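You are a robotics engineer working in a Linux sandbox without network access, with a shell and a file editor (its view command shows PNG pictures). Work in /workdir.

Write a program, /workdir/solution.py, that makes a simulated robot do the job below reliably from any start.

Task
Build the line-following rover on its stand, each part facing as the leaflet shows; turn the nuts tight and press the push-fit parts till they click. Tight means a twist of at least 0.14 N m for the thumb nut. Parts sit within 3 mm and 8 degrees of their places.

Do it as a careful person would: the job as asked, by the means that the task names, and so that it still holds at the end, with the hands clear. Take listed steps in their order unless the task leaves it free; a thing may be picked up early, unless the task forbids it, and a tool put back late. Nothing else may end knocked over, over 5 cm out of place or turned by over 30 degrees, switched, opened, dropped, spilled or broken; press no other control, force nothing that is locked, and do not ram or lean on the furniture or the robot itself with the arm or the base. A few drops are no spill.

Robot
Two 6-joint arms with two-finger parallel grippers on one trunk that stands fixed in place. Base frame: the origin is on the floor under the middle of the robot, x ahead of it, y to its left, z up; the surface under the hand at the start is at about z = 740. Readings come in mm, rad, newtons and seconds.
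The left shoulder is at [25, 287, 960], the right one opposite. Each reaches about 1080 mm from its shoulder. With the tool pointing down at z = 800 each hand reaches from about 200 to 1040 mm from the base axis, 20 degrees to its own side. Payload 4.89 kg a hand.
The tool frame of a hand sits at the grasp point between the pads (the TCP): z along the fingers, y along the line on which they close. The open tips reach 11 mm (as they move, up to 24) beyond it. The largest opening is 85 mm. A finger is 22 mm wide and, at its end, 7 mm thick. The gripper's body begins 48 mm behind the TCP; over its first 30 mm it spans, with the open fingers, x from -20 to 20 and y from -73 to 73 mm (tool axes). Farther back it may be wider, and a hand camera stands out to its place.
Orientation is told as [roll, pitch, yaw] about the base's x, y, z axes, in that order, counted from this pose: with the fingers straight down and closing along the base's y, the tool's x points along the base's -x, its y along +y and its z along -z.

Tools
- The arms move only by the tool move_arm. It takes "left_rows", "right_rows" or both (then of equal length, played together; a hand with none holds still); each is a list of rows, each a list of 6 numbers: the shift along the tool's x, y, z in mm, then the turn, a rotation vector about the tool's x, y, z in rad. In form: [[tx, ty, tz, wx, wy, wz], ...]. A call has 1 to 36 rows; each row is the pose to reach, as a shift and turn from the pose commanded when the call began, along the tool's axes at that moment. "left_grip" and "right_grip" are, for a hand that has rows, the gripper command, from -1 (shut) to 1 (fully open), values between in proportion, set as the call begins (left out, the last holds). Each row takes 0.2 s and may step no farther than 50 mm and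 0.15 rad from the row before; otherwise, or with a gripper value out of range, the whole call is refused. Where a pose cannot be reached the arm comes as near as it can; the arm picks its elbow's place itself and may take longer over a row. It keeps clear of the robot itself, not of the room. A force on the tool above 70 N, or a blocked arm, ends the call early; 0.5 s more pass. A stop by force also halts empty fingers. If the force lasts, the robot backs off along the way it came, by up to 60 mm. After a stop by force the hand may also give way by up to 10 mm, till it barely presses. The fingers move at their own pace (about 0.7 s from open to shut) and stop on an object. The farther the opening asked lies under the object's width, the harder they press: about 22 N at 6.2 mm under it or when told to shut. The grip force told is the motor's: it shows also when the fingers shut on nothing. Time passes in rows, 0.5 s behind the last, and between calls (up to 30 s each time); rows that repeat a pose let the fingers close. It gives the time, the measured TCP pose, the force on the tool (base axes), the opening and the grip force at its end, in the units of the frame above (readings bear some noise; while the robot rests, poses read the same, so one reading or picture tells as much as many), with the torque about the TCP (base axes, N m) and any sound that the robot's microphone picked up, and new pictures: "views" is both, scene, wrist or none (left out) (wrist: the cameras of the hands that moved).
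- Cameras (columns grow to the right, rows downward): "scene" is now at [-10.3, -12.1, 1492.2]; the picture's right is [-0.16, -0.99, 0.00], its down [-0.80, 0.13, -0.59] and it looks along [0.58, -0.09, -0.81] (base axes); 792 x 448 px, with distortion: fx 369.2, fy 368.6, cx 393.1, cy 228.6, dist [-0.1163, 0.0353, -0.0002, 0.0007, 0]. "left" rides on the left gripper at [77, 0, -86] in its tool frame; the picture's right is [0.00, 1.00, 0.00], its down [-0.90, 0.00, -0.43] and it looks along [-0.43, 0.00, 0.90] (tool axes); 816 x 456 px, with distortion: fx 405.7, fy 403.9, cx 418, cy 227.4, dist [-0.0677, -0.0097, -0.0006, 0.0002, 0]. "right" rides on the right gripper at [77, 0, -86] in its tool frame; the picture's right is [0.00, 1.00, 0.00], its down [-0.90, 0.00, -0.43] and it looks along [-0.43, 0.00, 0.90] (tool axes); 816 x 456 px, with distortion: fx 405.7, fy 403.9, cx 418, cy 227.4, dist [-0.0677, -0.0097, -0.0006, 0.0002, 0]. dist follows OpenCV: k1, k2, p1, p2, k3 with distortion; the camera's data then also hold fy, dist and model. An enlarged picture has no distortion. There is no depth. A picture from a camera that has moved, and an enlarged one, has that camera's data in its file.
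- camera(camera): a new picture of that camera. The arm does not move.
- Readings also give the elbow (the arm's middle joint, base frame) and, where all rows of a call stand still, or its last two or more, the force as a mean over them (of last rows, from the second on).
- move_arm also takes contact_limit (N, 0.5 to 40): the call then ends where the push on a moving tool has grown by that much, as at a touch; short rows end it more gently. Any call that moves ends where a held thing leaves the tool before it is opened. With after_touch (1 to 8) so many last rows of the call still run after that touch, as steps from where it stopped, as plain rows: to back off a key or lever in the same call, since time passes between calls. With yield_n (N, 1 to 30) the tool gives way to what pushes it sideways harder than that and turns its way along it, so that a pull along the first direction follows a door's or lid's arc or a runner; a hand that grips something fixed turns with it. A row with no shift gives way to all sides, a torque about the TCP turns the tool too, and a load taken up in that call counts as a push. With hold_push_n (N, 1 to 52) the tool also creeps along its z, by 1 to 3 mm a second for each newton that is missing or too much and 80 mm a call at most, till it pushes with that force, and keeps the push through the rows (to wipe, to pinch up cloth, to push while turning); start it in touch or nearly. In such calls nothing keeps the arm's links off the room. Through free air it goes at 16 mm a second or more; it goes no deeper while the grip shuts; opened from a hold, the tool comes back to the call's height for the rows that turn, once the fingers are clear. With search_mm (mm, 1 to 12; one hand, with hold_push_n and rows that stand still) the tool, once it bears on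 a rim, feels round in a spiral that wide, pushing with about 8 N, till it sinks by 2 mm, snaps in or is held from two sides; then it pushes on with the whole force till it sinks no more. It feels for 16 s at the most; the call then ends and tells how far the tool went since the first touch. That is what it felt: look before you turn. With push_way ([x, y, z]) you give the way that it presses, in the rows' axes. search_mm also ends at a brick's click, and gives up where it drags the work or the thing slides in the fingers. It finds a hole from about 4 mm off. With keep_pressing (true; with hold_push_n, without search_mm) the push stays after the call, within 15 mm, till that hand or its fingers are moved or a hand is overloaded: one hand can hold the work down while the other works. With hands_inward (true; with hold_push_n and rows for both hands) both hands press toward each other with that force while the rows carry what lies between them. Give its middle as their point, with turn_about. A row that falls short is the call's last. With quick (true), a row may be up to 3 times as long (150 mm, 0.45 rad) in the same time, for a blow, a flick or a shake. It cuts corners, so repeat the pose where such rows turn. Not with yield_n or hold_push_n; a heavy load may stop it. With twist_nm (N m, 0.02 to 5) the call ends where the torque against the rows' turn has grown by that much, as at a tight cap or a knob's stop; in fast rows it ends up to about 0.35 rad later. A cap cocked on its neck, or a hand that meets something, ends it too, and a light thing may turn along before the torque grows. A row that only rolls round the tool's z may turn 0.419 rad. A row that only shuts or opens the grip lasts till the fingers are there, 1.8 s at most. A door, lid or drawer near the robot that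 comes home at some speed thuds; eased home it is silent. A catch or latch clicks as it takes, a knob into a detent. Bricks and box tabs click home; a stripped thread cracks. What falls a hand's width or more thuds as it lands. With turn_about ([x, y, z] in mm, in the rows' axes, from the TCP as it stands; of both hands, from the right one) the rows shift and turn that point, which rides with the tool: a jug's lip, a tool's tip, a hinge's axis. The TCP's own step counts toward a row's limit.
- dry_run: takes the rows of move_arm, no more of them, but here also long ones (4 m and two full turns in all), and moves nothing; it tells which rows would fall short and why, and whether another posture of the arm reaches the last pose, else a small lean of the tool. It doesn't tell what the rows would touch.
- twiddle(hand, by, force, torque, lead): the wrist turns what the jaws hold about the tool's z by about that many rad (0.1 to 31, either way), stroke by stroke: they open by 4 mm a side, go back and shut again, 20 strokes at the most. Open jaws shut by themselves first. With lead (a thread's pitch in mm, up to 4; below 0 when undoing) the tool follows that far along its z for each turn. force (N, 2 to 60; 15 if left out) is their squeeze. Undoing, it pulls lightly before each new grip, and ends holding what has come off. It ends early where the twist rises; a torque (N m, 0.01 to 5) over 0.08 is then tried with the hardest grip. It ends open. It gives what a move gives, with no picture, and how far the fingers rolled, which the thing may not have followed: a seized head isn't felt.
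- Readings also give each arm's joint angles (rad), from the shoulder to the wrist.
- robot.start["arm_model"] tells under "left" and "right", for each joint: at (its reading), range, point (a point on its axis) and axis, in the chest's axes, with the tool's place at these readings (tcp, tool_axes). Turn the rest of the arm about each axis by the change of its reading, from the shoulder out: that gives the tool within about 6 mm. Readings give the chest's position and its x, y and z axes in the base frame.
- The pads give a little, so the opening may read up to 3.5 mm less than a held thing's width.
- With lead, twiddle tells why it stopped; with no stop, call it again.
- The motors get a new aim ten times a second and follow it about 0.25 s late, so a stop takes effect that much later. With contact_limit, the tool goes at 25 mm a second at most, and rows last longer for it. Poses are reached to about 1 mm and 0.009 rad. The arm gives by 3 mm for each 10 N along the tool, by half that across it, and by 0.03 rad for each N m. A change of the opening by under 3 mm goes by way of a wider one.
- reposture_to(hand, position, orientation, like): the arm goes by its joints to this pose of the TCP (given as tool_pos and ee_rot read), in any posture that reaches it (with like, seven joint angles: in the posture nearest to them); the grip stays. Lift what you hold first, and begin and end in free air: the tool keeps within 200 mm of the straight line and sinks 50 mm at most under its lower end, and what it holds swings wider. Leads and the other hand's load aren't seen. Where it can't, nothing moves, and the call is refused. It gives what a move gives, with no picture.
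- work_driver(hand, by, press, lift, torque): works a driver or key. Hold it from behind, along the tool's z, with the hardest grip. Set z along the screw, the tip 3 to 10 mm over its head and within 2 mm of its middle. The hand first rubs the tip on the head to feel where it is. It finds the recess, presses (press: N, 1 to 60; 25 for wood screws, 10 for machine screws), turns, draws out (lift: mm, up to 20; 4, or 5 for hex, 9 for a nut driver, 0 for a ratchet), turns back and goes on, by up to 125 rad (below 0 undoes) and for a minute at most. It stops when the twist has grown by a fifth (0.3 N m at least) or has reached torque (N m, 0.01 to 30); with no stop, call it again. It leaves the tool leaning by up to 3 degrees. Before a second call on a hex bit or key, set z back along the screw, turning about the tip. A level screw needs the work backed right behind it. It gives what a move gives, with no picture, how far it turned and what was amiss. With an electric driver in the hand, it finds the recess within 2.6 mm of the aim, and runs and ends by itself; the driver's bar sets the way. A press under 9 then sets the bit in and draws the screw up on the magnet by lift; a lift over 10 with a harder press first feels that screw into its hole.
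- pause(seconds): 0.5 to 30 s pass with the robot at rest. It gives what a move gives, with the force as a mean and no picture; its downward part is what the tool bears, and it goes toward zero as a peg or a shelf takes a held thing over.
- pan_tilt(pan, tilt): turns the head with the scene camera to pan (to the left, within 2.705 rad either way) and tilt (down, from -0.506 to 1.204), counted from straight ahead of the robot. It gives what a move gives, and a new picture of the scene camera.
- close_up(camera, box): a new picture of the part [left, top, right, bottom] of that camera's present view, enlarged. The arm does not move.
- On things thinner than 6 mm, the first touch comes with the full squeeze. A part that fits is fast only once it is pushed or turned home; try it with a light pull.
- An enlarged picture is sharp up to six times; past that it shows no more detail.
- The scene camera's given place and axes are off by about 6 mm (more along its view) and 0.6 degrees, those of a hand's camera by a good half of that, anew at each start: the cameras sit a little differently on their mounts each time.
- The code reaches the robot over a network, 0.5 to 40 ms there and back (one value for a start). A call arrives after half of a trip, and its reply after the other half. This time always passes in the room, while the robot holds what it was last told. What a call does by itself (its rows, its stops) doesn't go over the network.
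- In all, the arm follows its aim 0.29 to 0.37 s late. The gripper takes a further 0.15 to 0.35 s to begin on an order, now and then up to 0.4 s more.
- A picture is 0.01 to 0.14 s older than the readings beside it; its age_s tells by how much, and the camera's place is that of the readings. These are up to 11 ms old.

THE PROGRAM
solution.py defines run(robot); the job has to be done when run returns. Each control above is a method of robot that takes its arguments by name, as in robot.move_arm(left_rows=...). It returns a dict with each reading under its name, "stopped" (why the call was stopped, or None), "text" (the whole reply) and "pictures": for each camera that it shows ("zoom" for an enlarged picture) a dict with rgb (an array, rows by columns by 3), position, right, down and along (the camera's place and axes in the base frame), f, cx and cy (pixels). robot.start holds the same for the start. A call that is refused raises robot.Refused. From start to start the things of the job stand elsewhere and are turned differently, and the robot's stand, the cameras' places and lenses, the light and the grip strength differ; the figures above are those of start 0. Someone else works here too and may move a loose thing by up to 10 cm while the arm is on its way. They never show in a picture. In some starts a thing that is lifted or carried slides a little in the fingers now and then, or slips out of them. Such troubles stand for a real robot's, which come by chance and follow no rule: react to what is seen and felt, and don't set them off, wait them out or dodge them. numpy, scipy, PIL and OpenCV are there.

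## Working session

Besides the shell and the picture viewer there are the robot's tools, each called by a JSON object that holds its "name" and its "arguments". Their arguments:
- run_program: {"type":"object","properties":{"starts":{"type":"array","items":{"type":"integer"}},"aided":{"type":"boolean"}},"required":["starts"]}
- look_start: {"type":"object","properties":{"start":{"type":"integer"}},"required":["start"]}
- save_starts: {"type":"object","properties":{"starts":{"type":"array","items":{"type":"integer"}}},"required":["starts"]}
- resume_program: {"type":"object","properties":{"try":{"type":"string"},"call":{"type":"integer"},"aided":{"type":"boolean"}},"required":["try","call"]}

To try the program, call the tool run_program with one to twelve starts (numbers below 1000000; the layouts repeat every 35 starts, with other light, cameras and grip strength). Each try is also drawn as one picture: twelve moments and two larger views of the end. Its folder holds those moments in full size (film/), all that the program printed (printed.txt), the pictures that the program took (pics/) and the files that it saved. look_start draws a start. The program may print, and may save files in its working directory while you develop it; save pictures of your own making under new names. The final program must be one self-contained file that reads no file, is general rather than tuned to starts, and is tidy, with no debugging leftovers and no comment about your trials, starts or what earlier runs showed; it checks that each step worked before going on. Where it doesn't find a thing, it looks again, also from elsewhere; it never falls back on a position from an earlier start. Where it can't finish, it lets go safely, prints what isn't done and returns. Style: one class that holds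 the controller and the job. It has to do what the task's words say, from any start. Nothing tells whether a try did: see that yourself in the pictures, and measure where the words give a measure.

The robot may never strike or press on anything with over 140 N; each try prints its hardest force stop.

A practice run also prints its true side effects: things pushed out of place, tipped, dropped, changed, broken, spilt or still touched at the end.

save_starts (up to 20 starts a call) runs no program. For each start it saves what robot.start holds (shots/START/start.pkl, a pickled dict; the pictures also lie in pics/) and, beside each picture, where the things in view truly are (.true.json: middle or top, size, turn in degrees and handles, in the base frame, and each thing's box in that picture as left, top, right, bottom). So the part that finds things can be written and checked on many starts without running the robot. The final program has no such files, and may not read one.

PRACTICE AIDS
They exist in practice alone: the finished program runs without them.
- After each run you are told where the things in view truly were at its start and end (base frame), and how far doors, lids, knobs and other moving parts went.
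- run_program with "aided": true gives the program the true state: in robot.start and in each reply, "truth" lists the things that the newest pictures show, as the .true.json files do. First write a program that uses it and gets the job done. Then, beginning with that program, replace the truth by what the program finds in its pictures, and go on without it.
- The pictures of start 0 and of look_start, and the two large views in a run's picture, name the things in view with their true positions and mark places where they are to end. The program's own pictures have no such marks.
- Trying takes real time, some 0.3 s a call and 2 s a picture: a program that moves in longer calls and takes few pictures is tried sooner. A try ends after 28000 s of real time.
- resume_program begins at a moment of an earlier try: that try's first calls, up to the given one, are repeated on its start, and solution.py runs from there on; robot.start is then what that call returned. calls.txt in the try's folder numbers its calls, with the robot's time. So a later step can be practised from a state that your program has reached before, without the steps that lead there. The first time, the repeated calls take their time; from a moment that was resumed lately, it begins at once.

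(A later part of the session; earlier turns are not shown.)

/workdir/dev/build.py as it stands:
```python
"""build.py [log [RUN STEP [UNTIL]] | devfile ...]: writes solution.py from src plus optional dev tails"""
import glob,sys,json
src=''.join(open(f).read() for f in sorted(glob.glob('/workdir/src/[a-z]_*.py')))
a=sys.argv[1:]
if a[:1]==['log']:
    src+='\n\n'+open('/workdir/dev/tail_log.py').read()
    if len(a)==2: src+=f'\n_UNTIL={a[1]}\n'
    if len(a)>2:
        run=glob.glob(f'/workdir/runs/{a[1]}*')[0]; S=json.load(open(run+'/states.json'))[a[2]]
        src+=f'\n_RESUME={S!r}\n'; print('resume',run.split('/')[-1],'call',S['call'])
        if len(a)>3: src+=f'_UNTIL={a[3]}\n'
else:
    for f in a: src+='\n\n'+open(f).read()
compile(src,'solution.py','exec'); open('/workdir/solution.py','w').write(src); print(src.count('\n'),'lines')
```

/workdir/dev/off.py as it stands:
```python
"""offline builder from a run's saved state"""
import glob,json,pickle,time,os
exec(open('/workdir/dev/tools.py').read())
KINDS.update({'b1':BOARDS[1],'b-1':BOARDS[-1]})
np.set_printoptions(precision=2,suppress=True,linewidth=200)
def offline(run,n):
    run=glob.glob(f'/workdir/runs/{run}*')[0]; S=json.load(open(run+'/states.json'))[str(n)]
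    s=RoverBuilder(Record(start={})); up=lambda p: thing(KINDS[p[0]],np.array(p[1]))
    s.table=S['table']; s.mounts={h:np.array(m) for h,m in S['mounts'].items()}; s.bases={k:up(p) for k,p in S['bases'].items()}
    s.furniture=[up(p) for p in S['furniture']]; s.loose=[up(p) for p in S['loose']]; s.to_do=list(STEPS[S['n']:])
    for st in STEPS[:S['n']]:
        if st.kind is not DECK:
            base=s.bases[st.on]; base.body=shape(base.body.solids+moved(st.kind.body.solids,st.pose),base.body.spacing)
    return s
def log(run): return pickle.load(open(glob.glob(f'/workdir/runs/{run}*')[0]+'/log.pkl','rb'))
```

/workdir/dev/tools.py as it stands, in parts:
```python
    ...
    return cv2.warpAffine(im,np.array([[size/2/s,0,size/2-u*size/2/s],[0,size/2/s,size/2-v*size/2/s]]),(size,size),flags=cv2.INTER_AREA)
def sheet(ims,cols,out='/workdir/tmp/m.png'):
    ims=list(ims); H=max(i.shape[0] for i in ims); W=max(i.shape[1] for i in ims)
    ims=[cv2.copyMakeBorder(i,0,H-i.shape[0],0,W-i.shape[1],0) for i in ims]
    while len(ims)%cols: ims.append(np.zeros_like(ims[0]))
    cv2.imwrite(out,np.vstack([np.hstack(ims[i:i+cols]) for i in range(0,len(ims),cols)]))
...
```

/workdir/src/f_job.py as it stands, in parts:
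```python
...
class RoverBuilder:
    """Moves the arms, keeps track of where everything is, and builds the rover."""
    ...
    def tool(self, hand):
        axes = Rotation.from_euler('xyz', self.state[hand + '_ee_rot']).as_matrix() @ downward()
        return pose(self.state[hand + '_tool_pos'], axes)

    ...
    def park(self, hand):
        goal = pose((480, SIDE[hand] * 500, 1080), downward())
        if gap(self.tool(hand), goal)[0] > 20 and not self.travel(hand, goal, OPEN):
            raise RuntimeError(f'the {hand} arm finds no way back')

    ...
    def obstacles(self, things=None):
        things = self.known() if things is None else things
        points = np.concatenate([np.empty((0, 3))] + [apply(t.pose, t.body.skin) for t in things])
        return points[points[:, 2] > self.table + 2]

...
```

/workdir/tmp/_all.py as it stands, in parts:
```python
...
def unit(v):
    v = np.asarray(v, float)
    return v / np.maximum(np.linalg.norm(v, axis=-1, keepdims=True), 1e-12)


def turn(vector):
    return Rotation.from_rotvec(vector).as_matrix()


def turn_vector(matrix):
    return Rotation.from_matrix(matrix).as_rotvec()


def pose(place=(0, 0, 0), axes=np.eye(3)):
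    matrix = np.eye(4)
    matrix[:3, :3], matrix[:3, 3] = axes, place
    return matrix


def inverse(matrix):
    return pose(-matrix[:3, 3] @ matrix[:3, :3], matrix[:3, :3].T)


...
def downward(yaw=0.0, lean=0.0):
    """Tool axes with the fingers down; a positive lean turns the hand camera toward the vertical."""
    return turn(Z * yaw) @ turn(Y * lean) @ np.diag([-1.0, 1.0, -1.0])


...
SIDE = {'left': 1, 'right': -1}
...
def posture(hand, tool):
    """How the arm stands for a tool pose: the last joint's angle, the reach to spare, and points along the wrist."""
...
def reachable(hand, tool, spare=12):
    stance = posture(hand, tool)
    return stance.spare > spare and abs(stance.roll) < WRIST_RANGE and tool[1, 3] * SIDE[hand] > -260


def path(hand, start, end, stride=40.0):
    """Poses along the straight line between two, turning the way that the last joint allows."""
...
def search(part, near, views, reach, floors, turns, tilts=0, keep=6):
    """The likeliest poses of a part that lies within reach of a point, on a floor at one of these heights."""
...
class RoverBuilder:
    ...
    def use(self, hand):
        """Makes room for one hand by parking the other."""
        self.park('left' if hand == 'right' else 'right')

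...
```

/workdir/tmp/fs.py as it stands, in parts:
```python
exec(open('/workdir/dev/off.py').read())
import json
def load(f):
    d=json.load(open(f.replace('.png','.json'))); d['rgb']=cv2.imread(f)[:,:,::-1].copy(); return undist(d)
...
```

```bash
cd /workdir && python - <<'E'
import pickle
for n in range(20):
    s=pickle.load(open(f'shots/{n}/start.pkl','rb')); print(n,s['chest position'],s['chest axes'],s['left_tool_pos'],s['right_tool_pos'], s['arm_model']['left']['point'][0])
print(s.keys())
E
cat > tmp/x_dry.py <<'E'
import pickle,time
def run(robot):
    b=RoverBuilder(robot); rng=np.random.default_rng(1); out=[]
    for h in SIDE: b.park(h)
    t0=time.time()
    for i in range(1500):
        hand='left'
        place=np.array([rng.uniform(350,1020),rng.uniform(-400,560),rng.choice([770,800,850,950,1050])])
        lean=rng.uniform(0,1.15); az=rng.uniform(0,2*np.pi)
        axes=turn(lean*np.array([np.cos(az),np.sin(az),0]))@downward(rng.uniform(-np.pi,np.pi))
        goal=pose(place,axes); st=posture(hand,goal)
        if st.spare<-30 or abs(st.roll)>2.9: continue
        start=b.tool(hand); over=pose(np.r_[place[:2],1080],axes)
        ps=path(hand,start,over,80); ps=ps[::max(1,len(ps)//12)]+[over]+path(hand,over,goal,80)
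        rows=[np.round(np.r_[(s:=inverse(start)@p)[:3,3],turn_vector(s[:3,:3])],5).tolist() for p in ps]
        try: r=robot.dry_run(left_rows=rows)
        except robot.Refused as e: r={'text':'REFUSED '+str(e)}
        out.append((goal,ps,{k:v for k,v in r.items() if k!='pictures'}))
        if time.time()-t0>400: break
    print(len(out),time.time()-t0,robot.pause(seconds=0.5)['time'])
    pickle.dump(out,open('dry.pkl','wb'))
E
sed -i 's/        points = np.concatenate(\[np.empty((0, 3))\]/        points = np.concatenate([np.empty((0, 3))]/' src/f_job.py; python dev/build.py tmp/x_dry.py
```

```text
0 [0.1, 0.1, 960.0] [[1.0, 0.0, 0.0], [0.0, 1.0, 0.0], [0.0, 0.0, 1.0]] [538.5, 155.6, 1078.8] [557.4, -292.9, 1040.2] [60.0, 420.0, 0.0]
1 [0.0, -0.0, 960.0] [[1.0, 0.0004, 0.0], [-0.0004, 1.0, 0.0], [0.0, 0.0, 1.0]] [613.6, 246.6, 1016.4] [697.5, -331.2, 1034.5] [60.0, 420.0, 0.0]
2 [-0.1, -0.1, 959.9] [[1.0, 0.0, 0.0], [0.0, 1.0, 0.0], [0.0, 0.0, 1.0]] [506.2, 452.0, 1057.2] [596.2, -83.4, 1046.4] [60.0, 420.0, 0.0]
3 [0.1, -0.1, 959.9] [[1.0, 0.0, 0.0], [0.0, 1.0, 0.0], [0.0, 0.0, 1.0]] [597.4, 420.2, 1106.4] [589.3, -97.7, 1089.9] [60.0, 420.0, 0.0]
4 [-0.1, 0.0, 959.8] [[1.0, 0.0, 0.0], [0.0, 1.0, 0.0], [0.0, 0.0, 1.0]] [495.7, 399.4, 1038.6] [559.7, -31.5, 1061.7] [60.0, 420.0, 0.0]
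5 [-0.1, -0.1, 959.9] [[1.0, 0.0, 0.0], [0.0, 1.0, 0.0], [0.0, 0.0, 1.0]] [605.1, 215.4, 1109.9] [599.7, -276.1, 1023.0] [60.0, 420.0, 0.0]
6 [0.0, -0.0, 960.0] [[1.0, 0.0, 0.0], [0.0, 1.0, 0.0], [0.0, 0.0, 1.0]] [534.0, 170.6, 1095.9] [632.5, -412.3, 1044.7] [60.0, 420.0, 0.0]
7 [-0.1, 0.1, 959.8] [[1.0, 0.0, 0.0], [0.0, 1.0, 0.0], [0.0, 0.0, 1.0]] [577.6, 334.6, 1027.5] [550.1, -108.8, 1025.1] [60.0, 420.0, 0.0]
8 [-0.2, 0.1, 959.9] [[1.0, 0.0, 0.0], [0.0, 1.0, 0.0], [0.0, 0.0, 1.0]] [553.4, 87.9, 1057.8] [652.2, -404.3, 1063.4] [60.0, 420.0, 0.0]
9 [0.1, -0.1, 960.1] [[1.0, 0.0, 0.0], [0.0, 1.0, 0.0], [0.0, 0.0, 1.0]] [660.7, 348.1, 1010.5] [543.8, -136.3, 1065.4] [60.0, 420.0, 0.0]
10 [-0.0, 0.0, 960.1] [[1.0, 0.0, 0.0], [0.0, 1.0, 0.0], [0.0, 0.0, 1.0]] [535.1, 167.0, 1060.4] [625.4, -202.4, 1022.4] [60.0, 420.0, 0.0]
11 [0.2, -0.1, 960.0] [[1.0, 0.0, 0.0], [0.0, 1.0, 0.0], [0.0, 0.0, 1.0]] [518.8, 212.7, 1109.6] [614.5, -236.6, 1011.5] [60.0, 420.0, 0.0]
12 [-0.2, -0.1, 960.0] [[1.0, 0.0, 0.0], [0.0, 1.0, 0.0], [0.0, 0.0, 1.0]] [605.1, 490.9, 1006.9] [545.7, -128.4, 1101.4] [60.0, 420.0, 0.0]
13 [-0.1, 0.0, 960.0] [[1.0, 0.0, 0.0], [0.0, 1.0, 0.0], [0.0, 0.0, 1.0]] [567.1, 270.7, 1047.8] [536.8, -161.4, 1110.8] [60.0, 420.0, 0.0]
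14 [0.1, -0.1, 960.1] [[1.0, 0.0, 0.0], [0.0, 1.0, 0.0], [0.0, 0.0, 1.0]] [681.5, 328.7, 1070.3] [651.0, -252.0, 1098.3] [60.0, 420.0, 0.0]
15 [0.1, 0.1, 960.0] [[1.0, 0.0, 0.0], [0.0, 1.0, 0.0], [0.0, 0.0, 1.0]] [563.9, 226.2, 1020.3] [581.3, -250.5, 1086.2] [60.0, 420.0, 0.0]
16 [0.1, -0.3, 960.0] [[1.0, 0.0, 0.0], [0.0, 1.0, 0.0], [0.0, 0.0, 1.0]] [531.1, 179.1, 1020.1] [638.2, -210.6, 1048.9] [60.0, 420.0, 0.0]
17 [0.0, -0.3, 959.9] [[1.0, 0.0, 0.0], [0.0, 1.0, 0.0], [0.0, 0.0, 1.0]] [568.3, 378.5, 1016.5] [545.4, -130.1, 1084.1] [60.0, 420.0, 0.0]
18 [-0.2, 0.2, 960.1] [[1.0, 0.0, 0.0], [0.0, 1.0, 0.0], [0.0, 0.0, 1.0]] [725.4, 340.9, 1007.6] [536.3, -163.3, 1037.7] [60.0, 420.0, 0.0]
19 [-0.1, -0.1, 959.8] [[1.0, 0.0, 0.0], [0.0, 1.0, 0.0], [0.0, 0.0, 1.0]] [599.5, 338.8, 1042.4] [657.3, -117.4, 1006.8] [60.0, 420.0, 0.0]
dict_keys(['stopped', 'text', 'time', 'left_tool_pos', 'left_ee_rot', 'left_wrist_force', 'left_ft_torque', 'left_width', 'left_gripper_force', 'left_joint angles', 'left_elbow', 'right_tool_pos', 'right_ee_rot', 'right_wrist_force', 'right_ft_torque', 'right_width', 'right_gripper_force', 'right_joint angles', 'right_elbow', 'chest position', 'chest axes', 'head pan, tilt', 'pictures', 'arm_model'])
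1659 lines
```

{"name": "run_program", "arguments": {"starts": [0]}}

```text
start 0: the program ran to its end; ended at 73 s after 1017 calls; force stops 0; side effects: none; picture: runs/018_start0/film.png
truly, at the start (base frame, mm): long spacer middle [440.0, 47.0, 755.0], turned -31.0 degrees; long spacer middle [716.0, 307.0, 755.0], turned 11.0 degrees; long spacer middle [451.0, 333.0, 763.0], turned 57.0 degrees; long spacer middle [437.0, 86.0, 755.0], turned 141.0 degrees; top deck middle [841.0, 284.0, 755.0], turned -81.0 degrees; gear motor middle [400.0, 141.0, 750.0], turned -52.0 degrees; rover wheel middle [590.0, 145.0, 776.0], turned -174.0 degrees; line sensor middle [436.0, 295.0, 758.0], turned -158.0 degrees; gear motor middle [495.0, -305.0, 759.0], turned -179.0 degrees; rover wheel middle [590.0, -165.0, 776.0], turned -175.0 degrees; line sensor middle [397.0, -91.0, 750.0], turned -79.0 degrees; battery cell middle [644.0, 245.0, 757.0], turned 152.0 degrees; battery cell middle [426.0, 0.0, 749.0], turned -65.0 degrees; thumb nut middle [669.0, -150.0, 746.0], turned -95.0 degrees; thumb nut middle [555.0, -357.0, 754.0], turned 36.0 degrees; thumb nut middle [677.0, -315.0, 746.0], turned -126.0 degrees
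truly, at the end (base frame, mm): long spacer middle [440.0, 47.0, 755.0], turned -31.0 degrees; long spacer middle [716.0, 307.0, 755.0], turned 11.0 degrees; long spacer middle [451.0, 333.0, 763.0], turned 57.0 degrees; long spacer middle [437.0, 86.0, 755.0], turned 141.0 degrees; top deck middle [841.0, 284.0, 755.0], turned -81.0 degrees; gear motor middle [400.0, 141.0, 750.0], turned -52.0 degrees; rover wheel middle [590.0, 145.0, 776.0], turned -174.0 degrees; line sensor middle [436.0, 295.0, 758.0], turned -158.0 degrees; gear motor middle [495.0, -305.0, 759.0], turned -179.0 degrees; rover wheel middle [590.0, -165.0, 776.0], turned -175.0 degrees; line sensor middle [397.0, -91.0, 750.0], turned -79.0 degrees; battery cell middle [644.0, 245.0, 757.0], turned 152.0 degrees; battery cell middle [426.0, 0.0, 749.0], turned -65.0 degrees; thumb nut middle [669.0, -150.0, 746.0], turned -95.0 degrees; thumb nut middle [555.0, -357.0, 754.0], turned 36.0 degrees; thumb nut middle [677.0, -315.0, 746.0], turned -126.0 degrees
1014 265.88274025917053 73.1
```

```bash
cd /workdir && cat > tmp/dry.py <<'E'
exec(open('/workdir/dev/off.py').read())
import re,collections
D=pickle.load(open('runs/018_start0/dry.pkl','rb'))
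print(D[0][2].keys())
C=collections.Counter(re.sub(r'[-\d.]+','#',d[2]['text']) for d in D)
for k,v in C.most_common(14): print(v,repr(k[:500]))
E
python tmp/dry.py
```

```text
dict_keys(['stopped', 'text', 'left hand would fall short'])
840 'every row is in reach'
30 'left hand would fall short: row #, #, # (row #: joint # at its end (# is at the shoulder); short by # mm and # rad; another posture of the arm reaches the last pose)'
26 'left hand would fall short: row #, # (row #: joint # at its end (# is at the shoulder); short by # mm and # rad; another posture of the arm reaches the last pose)'
22 'left hand would fall short: row #, #, #, #, #, #, # (row #: joint # at its end (# is at the shoulder); short by # mm and # rad; no clear posture reaches the last pose from here; it does with the tool turned by [#, #, #] rad about the base axes)'
20 'left hand would fall short: row #, #, #, # (row #: joint # at its end (# is at the shoulder); short by # mm and # rad; another posture of the arm reaches the last pose)'
15 'left hand would fall short: row #, #, #, #, #, # (row #: joint # at its end (# is at the shoulder); short by # mm and # rad; another posture of the arm reaches the last pose)'
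11 'left hand would fall short: row #, #, #, #, # (row #: joint # at its end (# is at the shoulder); short by # mm and # rad; another posture of the arm reaches the last pose)'
8 'left hand would fall short: row #, #, # (row #: joint # at its end (# is at the shoulder); short by # mm and # rad; no clear posture reaches the last pose from here; it does with the tool turned by [#, #, #] rad about the base axes)'
7 'left hand would fall short: row #, #, #, #, #, # (row #: joint # at its end (# is at the shoulder); short by # mm and # rad; no clear posture reaches the last pose from here; it does with the tool turned by [#, #, #] rad about the base axes)'
6 'left hand would fall short: row #, #, #, #, #, #, # (row #: joint # at its end (# is at the shoulder); short by # mm and # rad; another posture of the arm reaches the last pose)'
5 'left hand would fall short: row #, #, #, # (row #: joint # at its end (# is at the shoulder); short by # mm and # rad; no clear posture reaches the last pose from here; it does with the tool turned by [#, #, #] rad about the base axes)'
4 'left hand would fall short: row #, #, #, #, # (row #: joint # at its end (# is at the shoulder); short by # mm and # rad; no clear posture reaches the last pose from here; it does with the tool turned by [#, #, #] rad about the base axes)'
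3 "left hand would fall short: row #, #, #, #, #, #, # (row #: the arm would meet the robot's body; short by # mm and # rad; no clear posture reaches the last pose from here; it does with the tool turned by [#, #, #] rad about the base axes)"
3 'left hand would fall short: row #, #, #, #, #, #, #, #, # (row #: joint # at its end (# is at the shoulder); short by # mm and # rad; no clear posture reaches the last pose from here; it does with the tool turned by [#, #, #] rad about the base axes)'
```

```bash
cd /workdir && cat > tmp/dry.py <<'E'
exec(open('/workdir/dev/off.py').read())
import re,collections
D=pickle.load(open('runs/018_start0/dry.pkl','rb'))
print(D[0][2])
rows=[]
for goal,ps,r in D:
    t=r['text']; m=re.search(r'\(row (\d+): ([^;(]*)',t)
    first=int(m.group(1))-1 if m else len(ps)
    for i,p in enumerate(ps[:first+1]):
        st=posture('left',p); rows.append((i==first, m.group(2) if m and i==first else '', st.spare, st.roll, p, st))
print(collections.Counter(r[1] for r in rows))
for r in [r for r in rows if r[0] and reachable('left',r[4],3)][:70]:
    p=r[4]; st=r[5]; link=unit(st.joints[0]-st.joints[1])
    print(r[1],round(r[2]),round(r[3],2),p[:3,3].round(),p[:3,2].round(2),'wrist',st.joints[0].round(),'link',link.round(2))
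E
python tmp/dry.py
```

```text
{'stopped': None, 'text': 'left hand would fall short: row 10, 11, 12, 13 (row 10: joint 3 at its end (1 is at the shoulder); short by 5.0 mm and 0.017 rad; another posture of the arm reaches the last pose)', 'left hand would fall short': 'row 10, 11, 12, 13 (row 10: joint 3 at its end (1 is at the shoulder); short by 5.0 mm and 0.017 rad; another posture of the arm reaches the last pose)'}
Counter({'': 17276, 'joint 3 at its end ': 151, 'joint 6 at its end ': 16, "the arm would meet the robot's body": 5, 'the arm would meet the other arm': 2})
joint 6 at its end  125 -2.47 [ 605.  508. 1080.] [ 0.32 -0.54 -0.78] wrist [ 528.  639. 1269.] link [ 0.76  0.64 -0.13]
the arm would meet the robot's body 34 -0.68 [ 963.  455. 1080.] [ 0.25  0.83 -0.51] wrist [ 903.  255. 1203.] link [ 0.92 -0.03  0.39]
joint 6 at its end  239 2.6 [ 421.  -40. 1080.] [ 0.08 -0.01 -1.  ] wrist [ 402.  -38. 1321.] link [ 0.77 -0.64  0.06]
joint 6 at its end  168 -2.63 [ 509.  378. 1080.] [ 0.1  -0.53 -0.84] wrist [ 485.  507. 1283.] link [ 0.85  0.48 -0.21]
the arm would meet the other arm 11 1.53 [ 394. -257. 1080.] [ 0.19  0.41 -0.89] wrist [ 347. -355. 1296.] link [ 0.48 -0.84 -0.28]
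joint 6 at its end  215 2.64 [ 362.    7. 1080.] [ 0.35 -0.15 -0.92] wrist [ 277.   43. 1304.] link [ 0.69 -0.63  0.36]
joint 6 at its end  198 -2.89 [ 740.  555. 1080.] [ 0.19  0.26 -0.95] wrist [ 695.  492. 1309.] link [0.91 0.31 0.26]
the arm would meet the robot's body 34 2.14 [ 587.  -84. 1080.] [ 0.7   0.49 -0.53] wrist [ 419. -202. 1208.] link [ 0.64 -0.75  0.16]
joint 6 at its end  127 -2.07 [ 373.  381. 1080.] [ 0.23 -0.76 -0.6 ] wrist [ 318.  566. 1226.] link [ 0.42  0.64 -0.64]
joint 6 at its end  120 2.69 [ 730.  -88. 1080.] [ 0.44 -0.15 -0.89] wrist [ 624.  -52. 1294.] link [ 0.77 -0.44  0.46]
the arm would meet the robot's body 95 0.38 [ 385.  440. 1080.] [ 0.63 -0.2  -0.75] wrist [ 231.  488. 1261.] link [0.37 0.93 0.07]
joint 6 at its end  56 2.7 [ 460.  -26. 1080.] [ 0.48 -0.63 -0.61] wrist [ 344.  127. 1228.] link [ 0.58 -0.29  0.76]
joint 6 at its end  249 2.35 [ 375. -107. 1080.] [ 0.17 -0.22 -0.96] wrist [ 334.  -53. 1312.] link [ 0.67 -0.69  0.28]
joint 3 at its end  110 2.83 [ 766.  -92. 1080.] [ 0.65 -0.09 -0.75] wrist [ 609.  -70. 1263.] link [ 0.67 -0.4   0.62]
joint 6 at its end  167 -2.59 [ 578.  556. 1080.] [ 0.65 -0.08 -0.75] wrist [ 421.  576. 1263.] link [0.64 0.6  0.48]
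joint 6 at its end  131 2.4 [ 458. -152. 1080.] [-0.03 -0.03 -1.  ] wrist [ 466. -145. 1322.] link [ 0.73 -0.68 -0.  ]
joint 6 at its end  259 -2.81 [ 644.  506. 1080.] [ 0.13  0.12 -0.98] wrist [ 613.  477. 1318.] link [0.93 0.33 0.16]
joint 6 at its end  116 2.53 [ 526. -109. 1080.] [ 0.03  0.07 -1.  ] wrist [ 519. -125. 1321.] link [ 0.78 -0.63 -0.02]
joint 6 at its end  279 -2.44 [ 361.  411. 1080.] [-0.37 -0.56 -0.74] wrist [ 450.  545. 1260.] link [ 0.61  0.46 -0.65]
joint 6 at its end  87 2.64 [ 706.  -15. 1080.] [ 0.49  0.52 -0.7 ] wrist [ 587. -141. 1249.] link [ 0.8  -0.59  0.11]
joint 6 at its end  44 -2.6 [ 469.  554. 1080.] [ 0.58  0.55 -0.6 ] wrist [ 329.  421. 1226.] link [0.53 0.31 0.79]
```

```bash
cd /workdir && cat >> tmp/dry.py <<'E'
print()
import matplotlib; matplotlib.use('Agg'); import matplotlib.pyplot as plt
ok=np.array([r[5].joints[0] for r in rows if not r[0]]); 
plt.figure(figsize=(14,7)); plt.subplot(121); plt.scatter(ok[:,0],ok[:,1],c=ok[:,2],s=5)
for r in rows:
    if r[0] and 'meet' in r[1]: plt.plot(*r[5].joints[0][:2],'rx'); print(r[1],r[5].joints.round(),r[4][:3,3])
plt.subplot(122); plt.hist([[r[2] for r in rows if not r[0] and r[2]<40],[r[2] for r in rows if r[0] and r[2]<40]],35)
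plt.savefig('tmp/m.png')
E
python tmp/dry.py | tail -25
```

```text
{'stopped': None, 'text': 'left hand would fall short: row 10, 11, 12, 13 (row 10: joint 3 at its end (1 is at the shoulder); short by 5.0 mm and 0.017 rad; another posture of the arm reaches the last pose)', 'left hand would fall short': 'row 10, 11, 12, 13 (row 10: joint 3 at its end (1 is at the shoulder); short by 5.0 mm and 0.017 rad; another posture of the arm reaches the last pose)'}
Counter({'': 17276, 'joint 3 at its end ': 151, 'joint 6 at its end ': 16, "the arm would meet the robot's body": 5, 'the arm would meet the other arm': 2})
joint 6 at its end  125 -2.47 [ 605.  508. 1080.] [ 0.32 -0.54 -0.78] wrist [ 528.  639. 1269.] link [ 0.76  0.64 -0.13]
the arm would meet the robot's body 34 -0.68 [ 963.  455. 1080.] [ 0.25  0.83 -0.51] wrist [ 903.  255. 1203.] link [ 0.92 -0.03  0.39]
joint 6 at its end  239 2.6 [ 421.  -40. 1080.] [ 0.08 -0.01 -1.  ] wrist [ 402.  -38. 1321.] link [ 0.77 -0.64  0.06]
joint 6 at its end  168 -2.63 [ 509.  378. 1080.] [ 0.1  -0.53 -0.84] wrist [ 485.  507. 1283.] link [ 0.85  0.48 -0.21]
the arm would meet the other arm 11 1.53 [ 394. -257. 1080.] [ 0.19  0.41 -0.89] wrist [ 347. -355. 1296.] link [ 0.48 -0.84 -0.28]
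joint 6 at its end  215 2.64 [ 362.    7. 1080.] [ 0.35 -0.15 -0.92] wrist [ 277.   43. 1304.] link [ 0.69 -0.63  0.36]
joint 6 at its end  198 -2.89 [ 740.  555. 1080.] [ 0.19  0.26 -0.95] wrist [ 695.  492. 1309.] link [0.91 0.31 0.26]
the arm would meet the robot's body 34 2.14 [ 587.  -84. 1080.] [ 0.7   0.49 -0.53] wrist [ 419. -202. 1208.] link [ 0.64 -0.75  0.16]
joint 6 at its end  127 -2.07 [ 373.  381. 1080.] [ 0.23 -0.76 -0.6 ] wrist [ 318.  566. 1226.] link [ 0.42  0.64 -0.64]
joint 6 at its end  120 2.69 [ 730.  -88. 1080.] [ 0.44 -0.15 -0.89] wrist [ 624.  -52. 1294.] link [ 0.77 -0.44  0.46]
the arm would meet the robot's body 95 0.38 [ 385.  440. 1080.] [ 0.63 -0.2  -0.75] wrist [ 231.  488. 1261.] link [0.37 0.93 0.07]
joint 6 at its end  56 2.7 [ 460.  -26. 1080.] [ 0.48 -0.63 -0.61] wrist [ 344.  127. 1228.] link [ 0.58 -0.29  0.76]
joint 6 at its end  249 2.35 [ 375. -107. 1080.] [ 0.17 -0.22 -0.96] wrist [ 334.  -53. 1312.] link [ 0.67 -0.69  0.28]
joint 3 at its end  110 2.83 [ 766.  -92. 1080.] [ 0.65 -0.09 -0.75] wrist [ 609.  -70. 1263.] link [ 0.67 -0.4   0.62]
joint 6 at its end  167 -2.59 [ 578.  556. 1080.] [ 0.65 -0.08 -0.75] wrist [ 421.  576. 1263.] link [0.64 0.6  0.48]
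joint 6 at its end  131 2.4 [ 458. -152. 1080.] [-0.03 -0.03 -1.  ] wrist [ 466. -145. 1322.] link [ 0.73 -0.68 -0.  ]
joint 6 at its end  259 -2.81 [ 644.  506. 1080.] [ 0.13  0.12 -0.98] wrist [ 613.  477. 1318.] link [0.93 0.33 0.16]
joint 6 at its end  116 2.53 [ 526. -109. 1080.] [ 0.03  0.07 -1.  ] wrist [ 519. -125. 1321.] link [ 0.78 -0.63 -0.02]
joint 6 at its end  279 -2.44 [ 361.  411. 1080.] [-0.37 -0.56 -0.74] wrist [ 450.  545. 1260.] link [ 0.61  0.46 -0.65]
joint 6 at its end  87 2.64 [ 706.  -15. 1080.] [ 0.49  0.52 -0.7 ] wrist [ 587. -141. 1249.] link [ 0.8  -0.59  0.11]
joint 6 at its end  44 -2.6 [ 469.  554. 1080.] [ 0.58  0.55 -0.6 ] wrist [ 329.  421. 1226.] link [0.53 0.31 0.79]
Traceback (most recent call last):
  File "/workdir/tmp/dry.py", line 16, in <module>
    import matplotlib; matplotlib.use('Agg'); import matplotlib.pyplot as plt
    ^^^^^^^^^^^^^^^^^
ModuleNotFoundError: No module named 'matplotlib'
```

View /workdir/tmp/m.png

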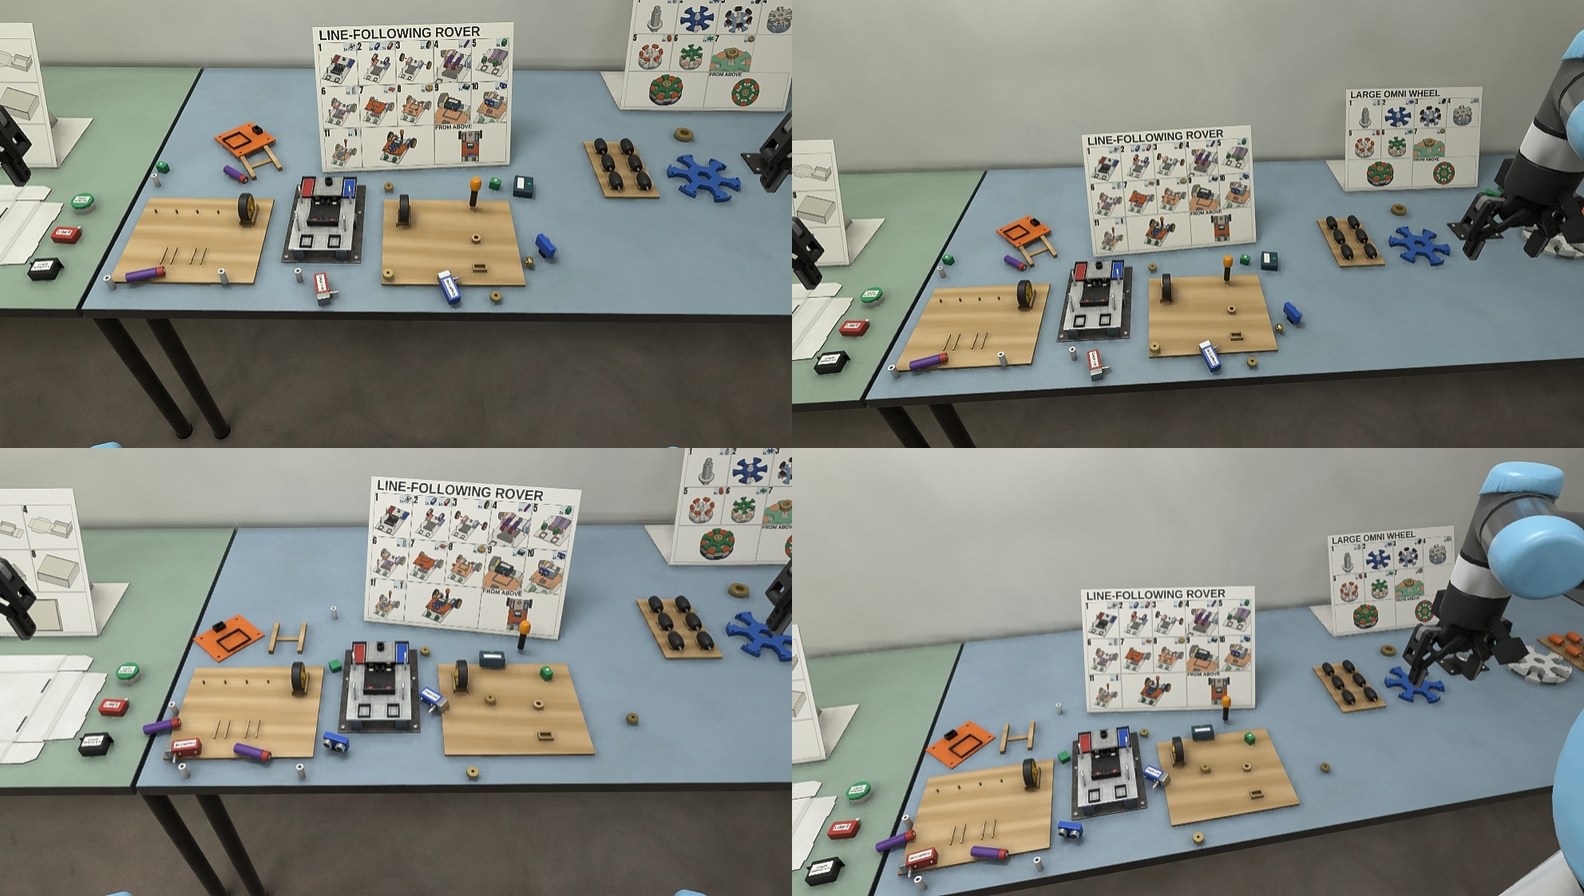

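```bash
cd /workdir && sed -i '/^print()/,$d' tmp/dry.py && sed -i '/^for r in \[r for/,$d' tmp/dry.py && cat >> tmp/dry.py <<'E'
ok=np.array([r[5].joints[0] for r in rows if not r[0]])
for y in range(-500,700,100):
    s=ok[(ok[:,1]>=y)&(ok[:,1]<y+100)]
    if len(s): print(y,len(s),np.sort(s[:,0])[:5].round())
for r in rows:
    if r[0] and 'meet' in r[1]: print(r[1],r[5].joints.round().tolist(),r[4][:3,3].round(),round(r[2]))
for s in range(-30,20,5): print(s,sum(1 for r in rows if not r[0] and s<=r[2]<s+5),sum(1 for r in rows if r[0] and s<=r[2]<s+5))
E
python tmp/dry.py | tail -32
```

```text
{'stopped': None, 'text': 'left hand would fall short: row 10, 11, 12, 13 (row 10: joint 3 at its end (1 is at the shoulder); short by 5.0 mm and 0.017 rad; another posture of the arm reaches the last pose)', 'left hand would fall short': 'row 10, 11, 12, 13 (row 10: joint 3 at its end (1 is at the shoulder); short by 5.0 mm and 0.017 rad; another posture of the arm reaches the last pose)'}
Counter({'': 17276, 'joint 3 at its end ': 151, 'joint 6 at its end ': 16, "the arm would meet the robot's body": 5, 'the arm would meet the other arm': 2})
-400 64 [259. 283. 283. 283. 288.]
-300 329 [205. 205. 214. 225. 225.]
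-200 541 [197. 197. 197. 197. 197.]
-100 820 [234. 234. 234. 243. 244.]
0 1216 [232. 232. 232. 254. 254.]
100 1643 [202. 202. 202. 216. 231.]
200 2369 [252. 252. 252. 252. 261.]
300 3381 [267. 267. 267. 281. 281.]
400 5082 [253. 276. 299. 305. 313.]
500 1558 [231. 231. 231. 243. 255.]
600 248 [222. 222. 222. 222. 233.]
the arm would meet the robot's body [[903.0, 255.0, 1203.0], [811.0, 258.0, 1163.0], [816.0, 392.0, 1163.0]] [ 963.  455. 1080.] 34
the arm would meet the robot's body [[249.0, -366.0, 1204.0], [211.0, -277.0, 1182.0], [334.0, -224.0, 1182.0]] [ 450. -312. 1080.] 32
the arm would meet the other arm [[347.0, -355.0, 1296.0], [300.0, -272.0, 1324.0], [416.0, -205.0, 1324.0]] [ 394. -257. 1080.] 11
the arm would meet the robot's body [[419.0, -202.0, 1208.0], [354.0, -127.0, 1192.0], [456.0, -39.0, 1192.0]] [ 587.  -84. 1080.] 34
the arm would meet the other arm [[205.0, -297.0, 1100.0], [171.0, -213.0, 1058.0], [295.0, -162.0, 1058.0]] [ 387. -303.  940.] 97
the arm would meet the robot's body [[231.0, 488.0, 1261.0], [194.0, 395.0, 1254.0], [70.0, 444.0, 1254.0]] [ 385.  440. 1080.] 95
the arm would meet the robot's body [[267.0, 335.0, 1065.0], [210.0, 320.0, 984.0], [177.0, 450.0, 984.0]] [464. 345. 925.] -77
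-30 0 13
-25 1 23
-20 3 20
-15 3 24
-10 3 37
-5 51 5
0 63 0
5 68 0
10 109 1
15 85 0
```

```bash
cd /workdir && sed -n 1,27p runs/016_start2/trace.txt | cut -c1-420; echo; grep -n -A16 "== 2 wheel" runs/016_start0/trace.txt | cut -c1-420;  sed -n 135,186p runs/016_start2/trace.txt | cut -c1-330
```

```text
[ 207s c72] chassis [585.   89.8 771.9] z[-0.  0.  1.] x[ 1. -0. -0.] [('left', array([ 0.63, -0.52, -1.55, -0.2 , -0.17, -0.23])), ('right', array([ 2.18, -1.44, -0.67, -0.22, -0.25, -0.11]))] missing []
[ 207s c72] == 0 red motor
[ 231s c77]  locate red motor True [529.  214.8 759.2] z[0.01 0.   1.  ] x[ 0.19 -0.98  0.  ] moved [1.1  0.01] views [30, 31] share 0.64
[ 233s c77]  plan left w 21.6 open 34.6 cost 1.1 take z [-0.01 -0.   -1.  ] goal [644.7 132.8 812.2] z[ 0. -0. -1.] x[-1.  0. -0.] spare 197
[ 247s c87]  take w 20.7 [-0.11  0.    0.14 -0.03  0.01  0.06] view 32
[ 253s c90]  aim held [ 0.45 -0.03 -0.92 -0.14 -0.08 -0.12] base [-0.4   0.08  0.31 -0.02 -0.08 -0.02] view 33
[ 261s c96]    adv 5.5 [0.  0.3 7.8] 2.0:1!touch [ 1.3 -0.7  2. ] F [-0.8, 0.5, 0.7] w 20.7
[ 262s c97]    adv 22 [ 1.3 -0.7  2. ] 0.7:-1!snap!touch [ 0.7 -0.6  0.7] F [-2.4, 0.1, -1.0] w 20.7
[ 267s c101]  seated view 34 [ 0.78 -1.17  0.51 -0.49 -0.17 -0.54] clicked True
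[ 267s c101] == 1 blue motor
[ 281s c107]  locate blue motor True [527.8  -9.8 751.4] z[0.02 0.08 1.  ] x[ 0.99 -0.13 -0.01] moved [0.73 0.01] views [35, 36] share 0.69
[ 285s c107]  plan left w 21.6 open 28.6 cost 0.8 take z [ 0.24 -0.11 -0.97] goal [630.2  46.8 807.8] z[ 0.26 -0.   -0.97] x[-0.97  0.   -0.26] spare 245
[ 304s c120]  take w 20.6 [ 0.57  0.   -0.44 -0.2   0.07 -0.01] view 37
[ 309s c123]  aim held [ 0.06  0.15 -0.45 -0.4  -0.43 -0.22] base [ 0.55 -0.39 -0.02 -0.07 -0.07 -0.62] view 38
[ 316s c129]    adv 5.5 [0.  0.4 6.9] 1.0:-1 [-0.1  0.4  1. ] F [0.0, -0.7, -0.6] w 20.6
[ 319s c132]    adv 22 [-0.1  0.4  1. ] 0.8:0!touch -0.3:3!snap -0.3:0 [-0.1  0.5 -0.3] F [0.3, 0.4, 0.3] w 20.6
[ 324s c136]  seated view 39 [-0.07  0.16  0.09  0.4  -0.19  0.11] clicked True
[ 324s c136] == 2 wheel
[ 333s c140]  locate wheel True [589.8 244.6 775.5] z[-0.11  0.05  0.99] x[-0.99 -0.   -0.11] moved [1.94 3.05] views [40, 41] share 0.65
[ 334s c140]  plan left w 56 open 69 cost 0.0 take z [-0.   -0.05 -1.  ] goal [665.  161.8 797. ] z[ 0. -0. -1.] x[-0.01 -1.    0.  ] spare 242
[ 344s c146]  take w 54.9 [-0.24  0.    0.54  0.16 -0.15 -0.04] view 42
[ 350s c149]  aim held [-1.41 -0.03  0.4  -0.   -2.68  0.03] base [ 0.01  0.04  0.12 -0.05 -0.02  0.17] view 43
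[ 358s c155]    adv 5.5 [-0.4 14.5  0.6] 6.3:-0 [0.1 6.3 0.6] F [0.7, -0.3, -2.8] w 54.9
[ 360s c156]    adv 14 [0.1 6.3 0.6] -0.2:1!snap!touch [ 0.1 -0.2  0.1] F [0.1, 0.7, -1.7] w 54.9
[ 364s c160]  seated view 44 [ 0.12 -0.26 -0.12 -0.08  0.   -0.03] clicked True
[ 364s c160] == 3 wheel
[ 379s c167]  locate wheel True [589.9 -66.3 775.4] z[-0.16  0.01  0.99] x[0.99 0.   0.16] moved [0.44 0.02] views [45, 46] share 0.61

23:[ 374s c147] == 2 wheel
24-[ 387s c153]  locate wheel True [590.  146.  775.4] z[ 0.16 -0.01  0.99] x[-0.99 -0.    0.16] moved [0.55 3.11] views [47, 48] share 0.57
25-[ 389s c153]  plan left w 56 open 69 cost 0.0 take z [ 0.    0.01 -1.  ] goal [663.2  63.2 796.9] z[ 0. -0. -1.] x[ 0. -1.  0.] spare 286
26-[ 398s c163]  take w 54.7 [-0.63  0.    0.1  -0.17 -0.28  0.01] view 49
27-[ 402s c166]  aim held [-0.31 -0.1   0.27 -0.    0.36  0.04] base [ 0.59 -0.14 -0.   -0.11  0.03 -0.08] view 50
28-[ 409s c172]    adv 5.5 [-0.6 14.8  0.2] 5.6:-0 [ 0.4  5.6 -0.3] F [0.3, -0.4, -0.3] w 54.7
29-[ 426s c185]    adv 14 [ 0.4  5.6 -0.3] -3.3:0!touch -3.3:-0 -3.6:3 -3.7:3 -3.7:6 -3.7:6 -3.8:9 -4.2:12 -4.2:12 -4.3:14 -4.1:7 -4.0:3 -3.9:1 [ 0.2 -3.9 -0.3] F [-0.3, 0.5, 0.1] w 54.7
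30-[ 431s c189]  FINISH FAILED view 51
31-[ 450s c196]  locate wheel False [666.3  80.5 764.2] z[ 0.73  0.68 -0.06] x[ 0.65 -0.68  0.34] moved [27.97  1.22] views [52, 53, 54] share 0.0
32-[ 470s c204]  HUNT wheel [666.28  80.51 764.25] ['[ 589.7 -166.   775.7] z[ 0.09 -0.02  1.  ] x[ 1.   -0.   -0.09]', '[668.1  93.7 753.2] z[-0.09 -1.   -0.05] x[ 0.99 -0.08 -0.14]']
33-[ 482s c209]  locate wheel True [668.3  93.6 752.9] z[ 0.15 -0.99 -0.09] x[ 0.98  0.16 -0.12] moved [0.39 0.01] views [58, 59] share 0.78
34-[ 501s c209]  plan NONE
35-[ 522s c209]  RELAY right w 56 open 69 cost 0.8 take z [ 0.43 -0.41 -0.8 ] goal [ 479.2 -202.4  792.2] z[ 0.   -0.71 -0.71] x[-0.   -0.71  0.71] spare 134
36-[ 554s c217]  take w 55.4 [ 0.68  0.   -0.21 -0.26 -0.11 -0.06] view 60
37-[ 573s c221]    . {'contact_limit': 3} d [ 479.  -202.1  788.3] F [0.2, -0.2, 0.9] w 55.4 ['touch']
38-[ 574s c223]  put down [ 479.1  -212.52  775.82]
39-[ 574s c223] STEP FAILED
[1283s c617] == 13 thumb nut
[1296s c623]  locate thumb nut True [ 476.1 -138.   754.4] z[ 0. -0.  1.] x[1.   0.09 0.  ] moved [0.65 0.03] views [105, 106] share 0.69
[1296s c623]  plan right w 21 open 34 cost 0.0 take z [-0.  0. -1.] goal [532.3 134.2 837.7] z[ 0. -0. -1.] x[ 0.7  -0.71  0.  ] spare 189
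[1306s c628]  take w 20.9 [-0.41  0.    0.43 -0.1   0.02 -0.05] view 107
[1314s c631]  aim held [ 0.11 -0.13 -0.11 -0.18  0.1  -0.  ] base [ 0.5   0.08  0.11 -0.01 -0.04  0.21] view 108
[1323s c637]    adv 5.5 [-0.3  0.  13.9] 7.2:-0 [-0.8  0.   7.2] F [0.6, -0.1, -0.2] w 20.9
[1412s c638]    twiddle [533.1, 135.0, 843.3] ['fingers rolled: 16.93', 'strokes: 7']
[1500s c639]    twiddle [532.4, 134.5, 840.8] ['fingers rolled: 15.708', 'strokes: 6']
[1580s c640]    twiddle [532.6, 133.8, 839.8] ['fingers rolled: 8.447', 'strokes: 5', 'stopped: the twist at the wrist rose to the torque asked for']
[1580s c640]  tighten True [-0.08  0.11  1.68] ['fingers rolled: 8.447', 'strokes: 5', 'stopped: the twist at the wrist rose to the torque asked for']
[1587s c644]  seated view 109 [-0.48 -0.57  0.04 -0.54  1.61 -0.01] clicked True
[1587s c644] == 14 thumb nut
[1600s c649]  locate thumb nut True [ 682.7 -170.2  746.3] z[ 0.02 -0.01  1.  ] x[ 1.    0.   -0.02] moved [3.71 2.67] views [110, 111] share 0.68
[1601s c649]  plan right w 21 open 34 cost 0.0 take z [-0.02  0.01 -1.  ] goal [532.1  46.1 838.1] z[ 0. -0. -1.] x[ 0.01  1.   -0.  ] spare 252
[1621s c659]  take w 20.8 [-0.37  0.    0.03  0.52  0.08  0.19] view 112
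[1630s c662]  aim held [-0.11 -0.18 -0.31 -0.1   0.1   0.  ] base [-0.25  0.11 -0.21  0.04 -0.06  0.36] view 113
[1641s c668]    adv 5.5 [-0.  -0.7 12.9] 8.3:1 [-0.2 -0.2  8.3] F [1.2, 1.2, 1.4] w 20.8
[1679s c669]    twiddle [532.2, 45.9, 847.7] ['fingers rolled: 0.89', 'strokes: 2', 'stopped: the grip shut on nothing']
[1682s c670]    twiddle [532.2, 45.9, 847.7] ['fingers rolled: 0.0', 'strokes: 0', 'stopped: the jaws are shut, and hold nothing']
[1686s c671]    twiddle [532.2, 45.9, 847.7] ['fingers rolled: 0.0', 'strokes: 0', 'stopped: the jaws are shut, and hold nothing']
[1689s c672]    twiddle [532.2, 45.9, 847.7] ['fingers rolled: 0.0', 'strokes: 0', 'stopped: the jaws are shut, and hold nothing']
[1693s c673]    twiddle [532.2, 45.9, 847.7] ['fingers rolled: 0.0', 'strokes: 0', 'stopped: the jaws are shut, and hold nothing']
[1696s c674]    twiddle [532.2, 45.9, 847.7] ['fingers rolled: 0.0', 'strokes: 0', 'stopped: the jaws are shut, and hold nothing']
[1696s c674]  tighten False [ 0.15 -0.51 10.22] ['fingers rolled: 0.0', 'strokes: 0', 'stopped: the jaws are shut, and hold nothing']
[1700s c678]  NOT SEATED view 114 [ 2.58  0.47  1.15  0.38 -2.08  0.01] clicked False
[1700s c678]  FINISH FAILED view 114
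[1713s c684]  locate thumb nut True [532.8  45.2 817.1] z[-0.03 -0.    1.  ] x[ 0.96 -0.29  0.02] moved [4.22 0.01] views [115, 116] share 0.54
[1713s c684]  NOT SEATED view 116 [ 0.73 -0.59  4.79  0.28 -1.35  0.  ] clicked False
[1714s c684]  plan left w 21 open 34 cost 0.0 take z [ 0.03  0.   -1.  ] goal [532.1  45.8 837.8] z[ 0. -0. -1.] x[ 0.71  0.71 -0.  ] spare 298
[1726s c693]  take w 20.6 [0.02 0.   0.2  0.1  0.23 0.22] view 117
[1818s c694]    twiddle [532.3, 46.0, 840.8] ['fingers rolled: 18.85', 'strokes: 7']
[1923s c695]    twiddle [531.9, 46.5, 843.8] ['fingers rolled: 10.716', 'strokes: 6', 'stopped: the grip shut on nothing']
[1929s c696]    twiddle [531.9, 46.5, 843.8] ['fingers rolled: 0.0', 'strokes: 0', 'stopped: the jaws are shut, and hold nothing']
[1935s c697]    twiddle [531.9, 46.5, 843.8] ['fingers rolled: 0.0', 'strokes: 0', 'stopped: the jaws are shut, and hold nothing']
[1941s c698]    twiddle [531.9, 46.5, 843.8] ['fingers rolled: 0.0', 'strokes: 0', 'stopped: the jaws are shut, and hold nothing']
[1947s c699]    twiddle [531.9, 46.5, 843.8] ['fingers rolled: 0.0', 'strokes: 0', 'stopped: the jaws are shut, and hold nothing']
Traceback (most recent call last):
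  File "solution.py", line 1752, in run
    try: b.build()
         ~~~~~~~^^
  File "solution.py", line 1626, in build
    while self.to_do and self.do(self.to_do[0]):
                         ~~~~~~~^^^^^^^^^^^^^^^
  File "solution.py", line 1744, in _dev_do
    try: ok=_real_do(step)
            ~~~~~~~~^^^^^^
  File "solution.py", line 1650, in g
    t=time.process_time(); r=f(self,*a,**k); _CPU[name]=_CPU.get(name,0)+time.process_time()-t
                             ~^^^^^^^^^^^^^
  File "solution.py", line 1619, in do
    elif self.work_on(part, step):
         ~~~~~~~~~~~~^^^^^^^^^^^^
```

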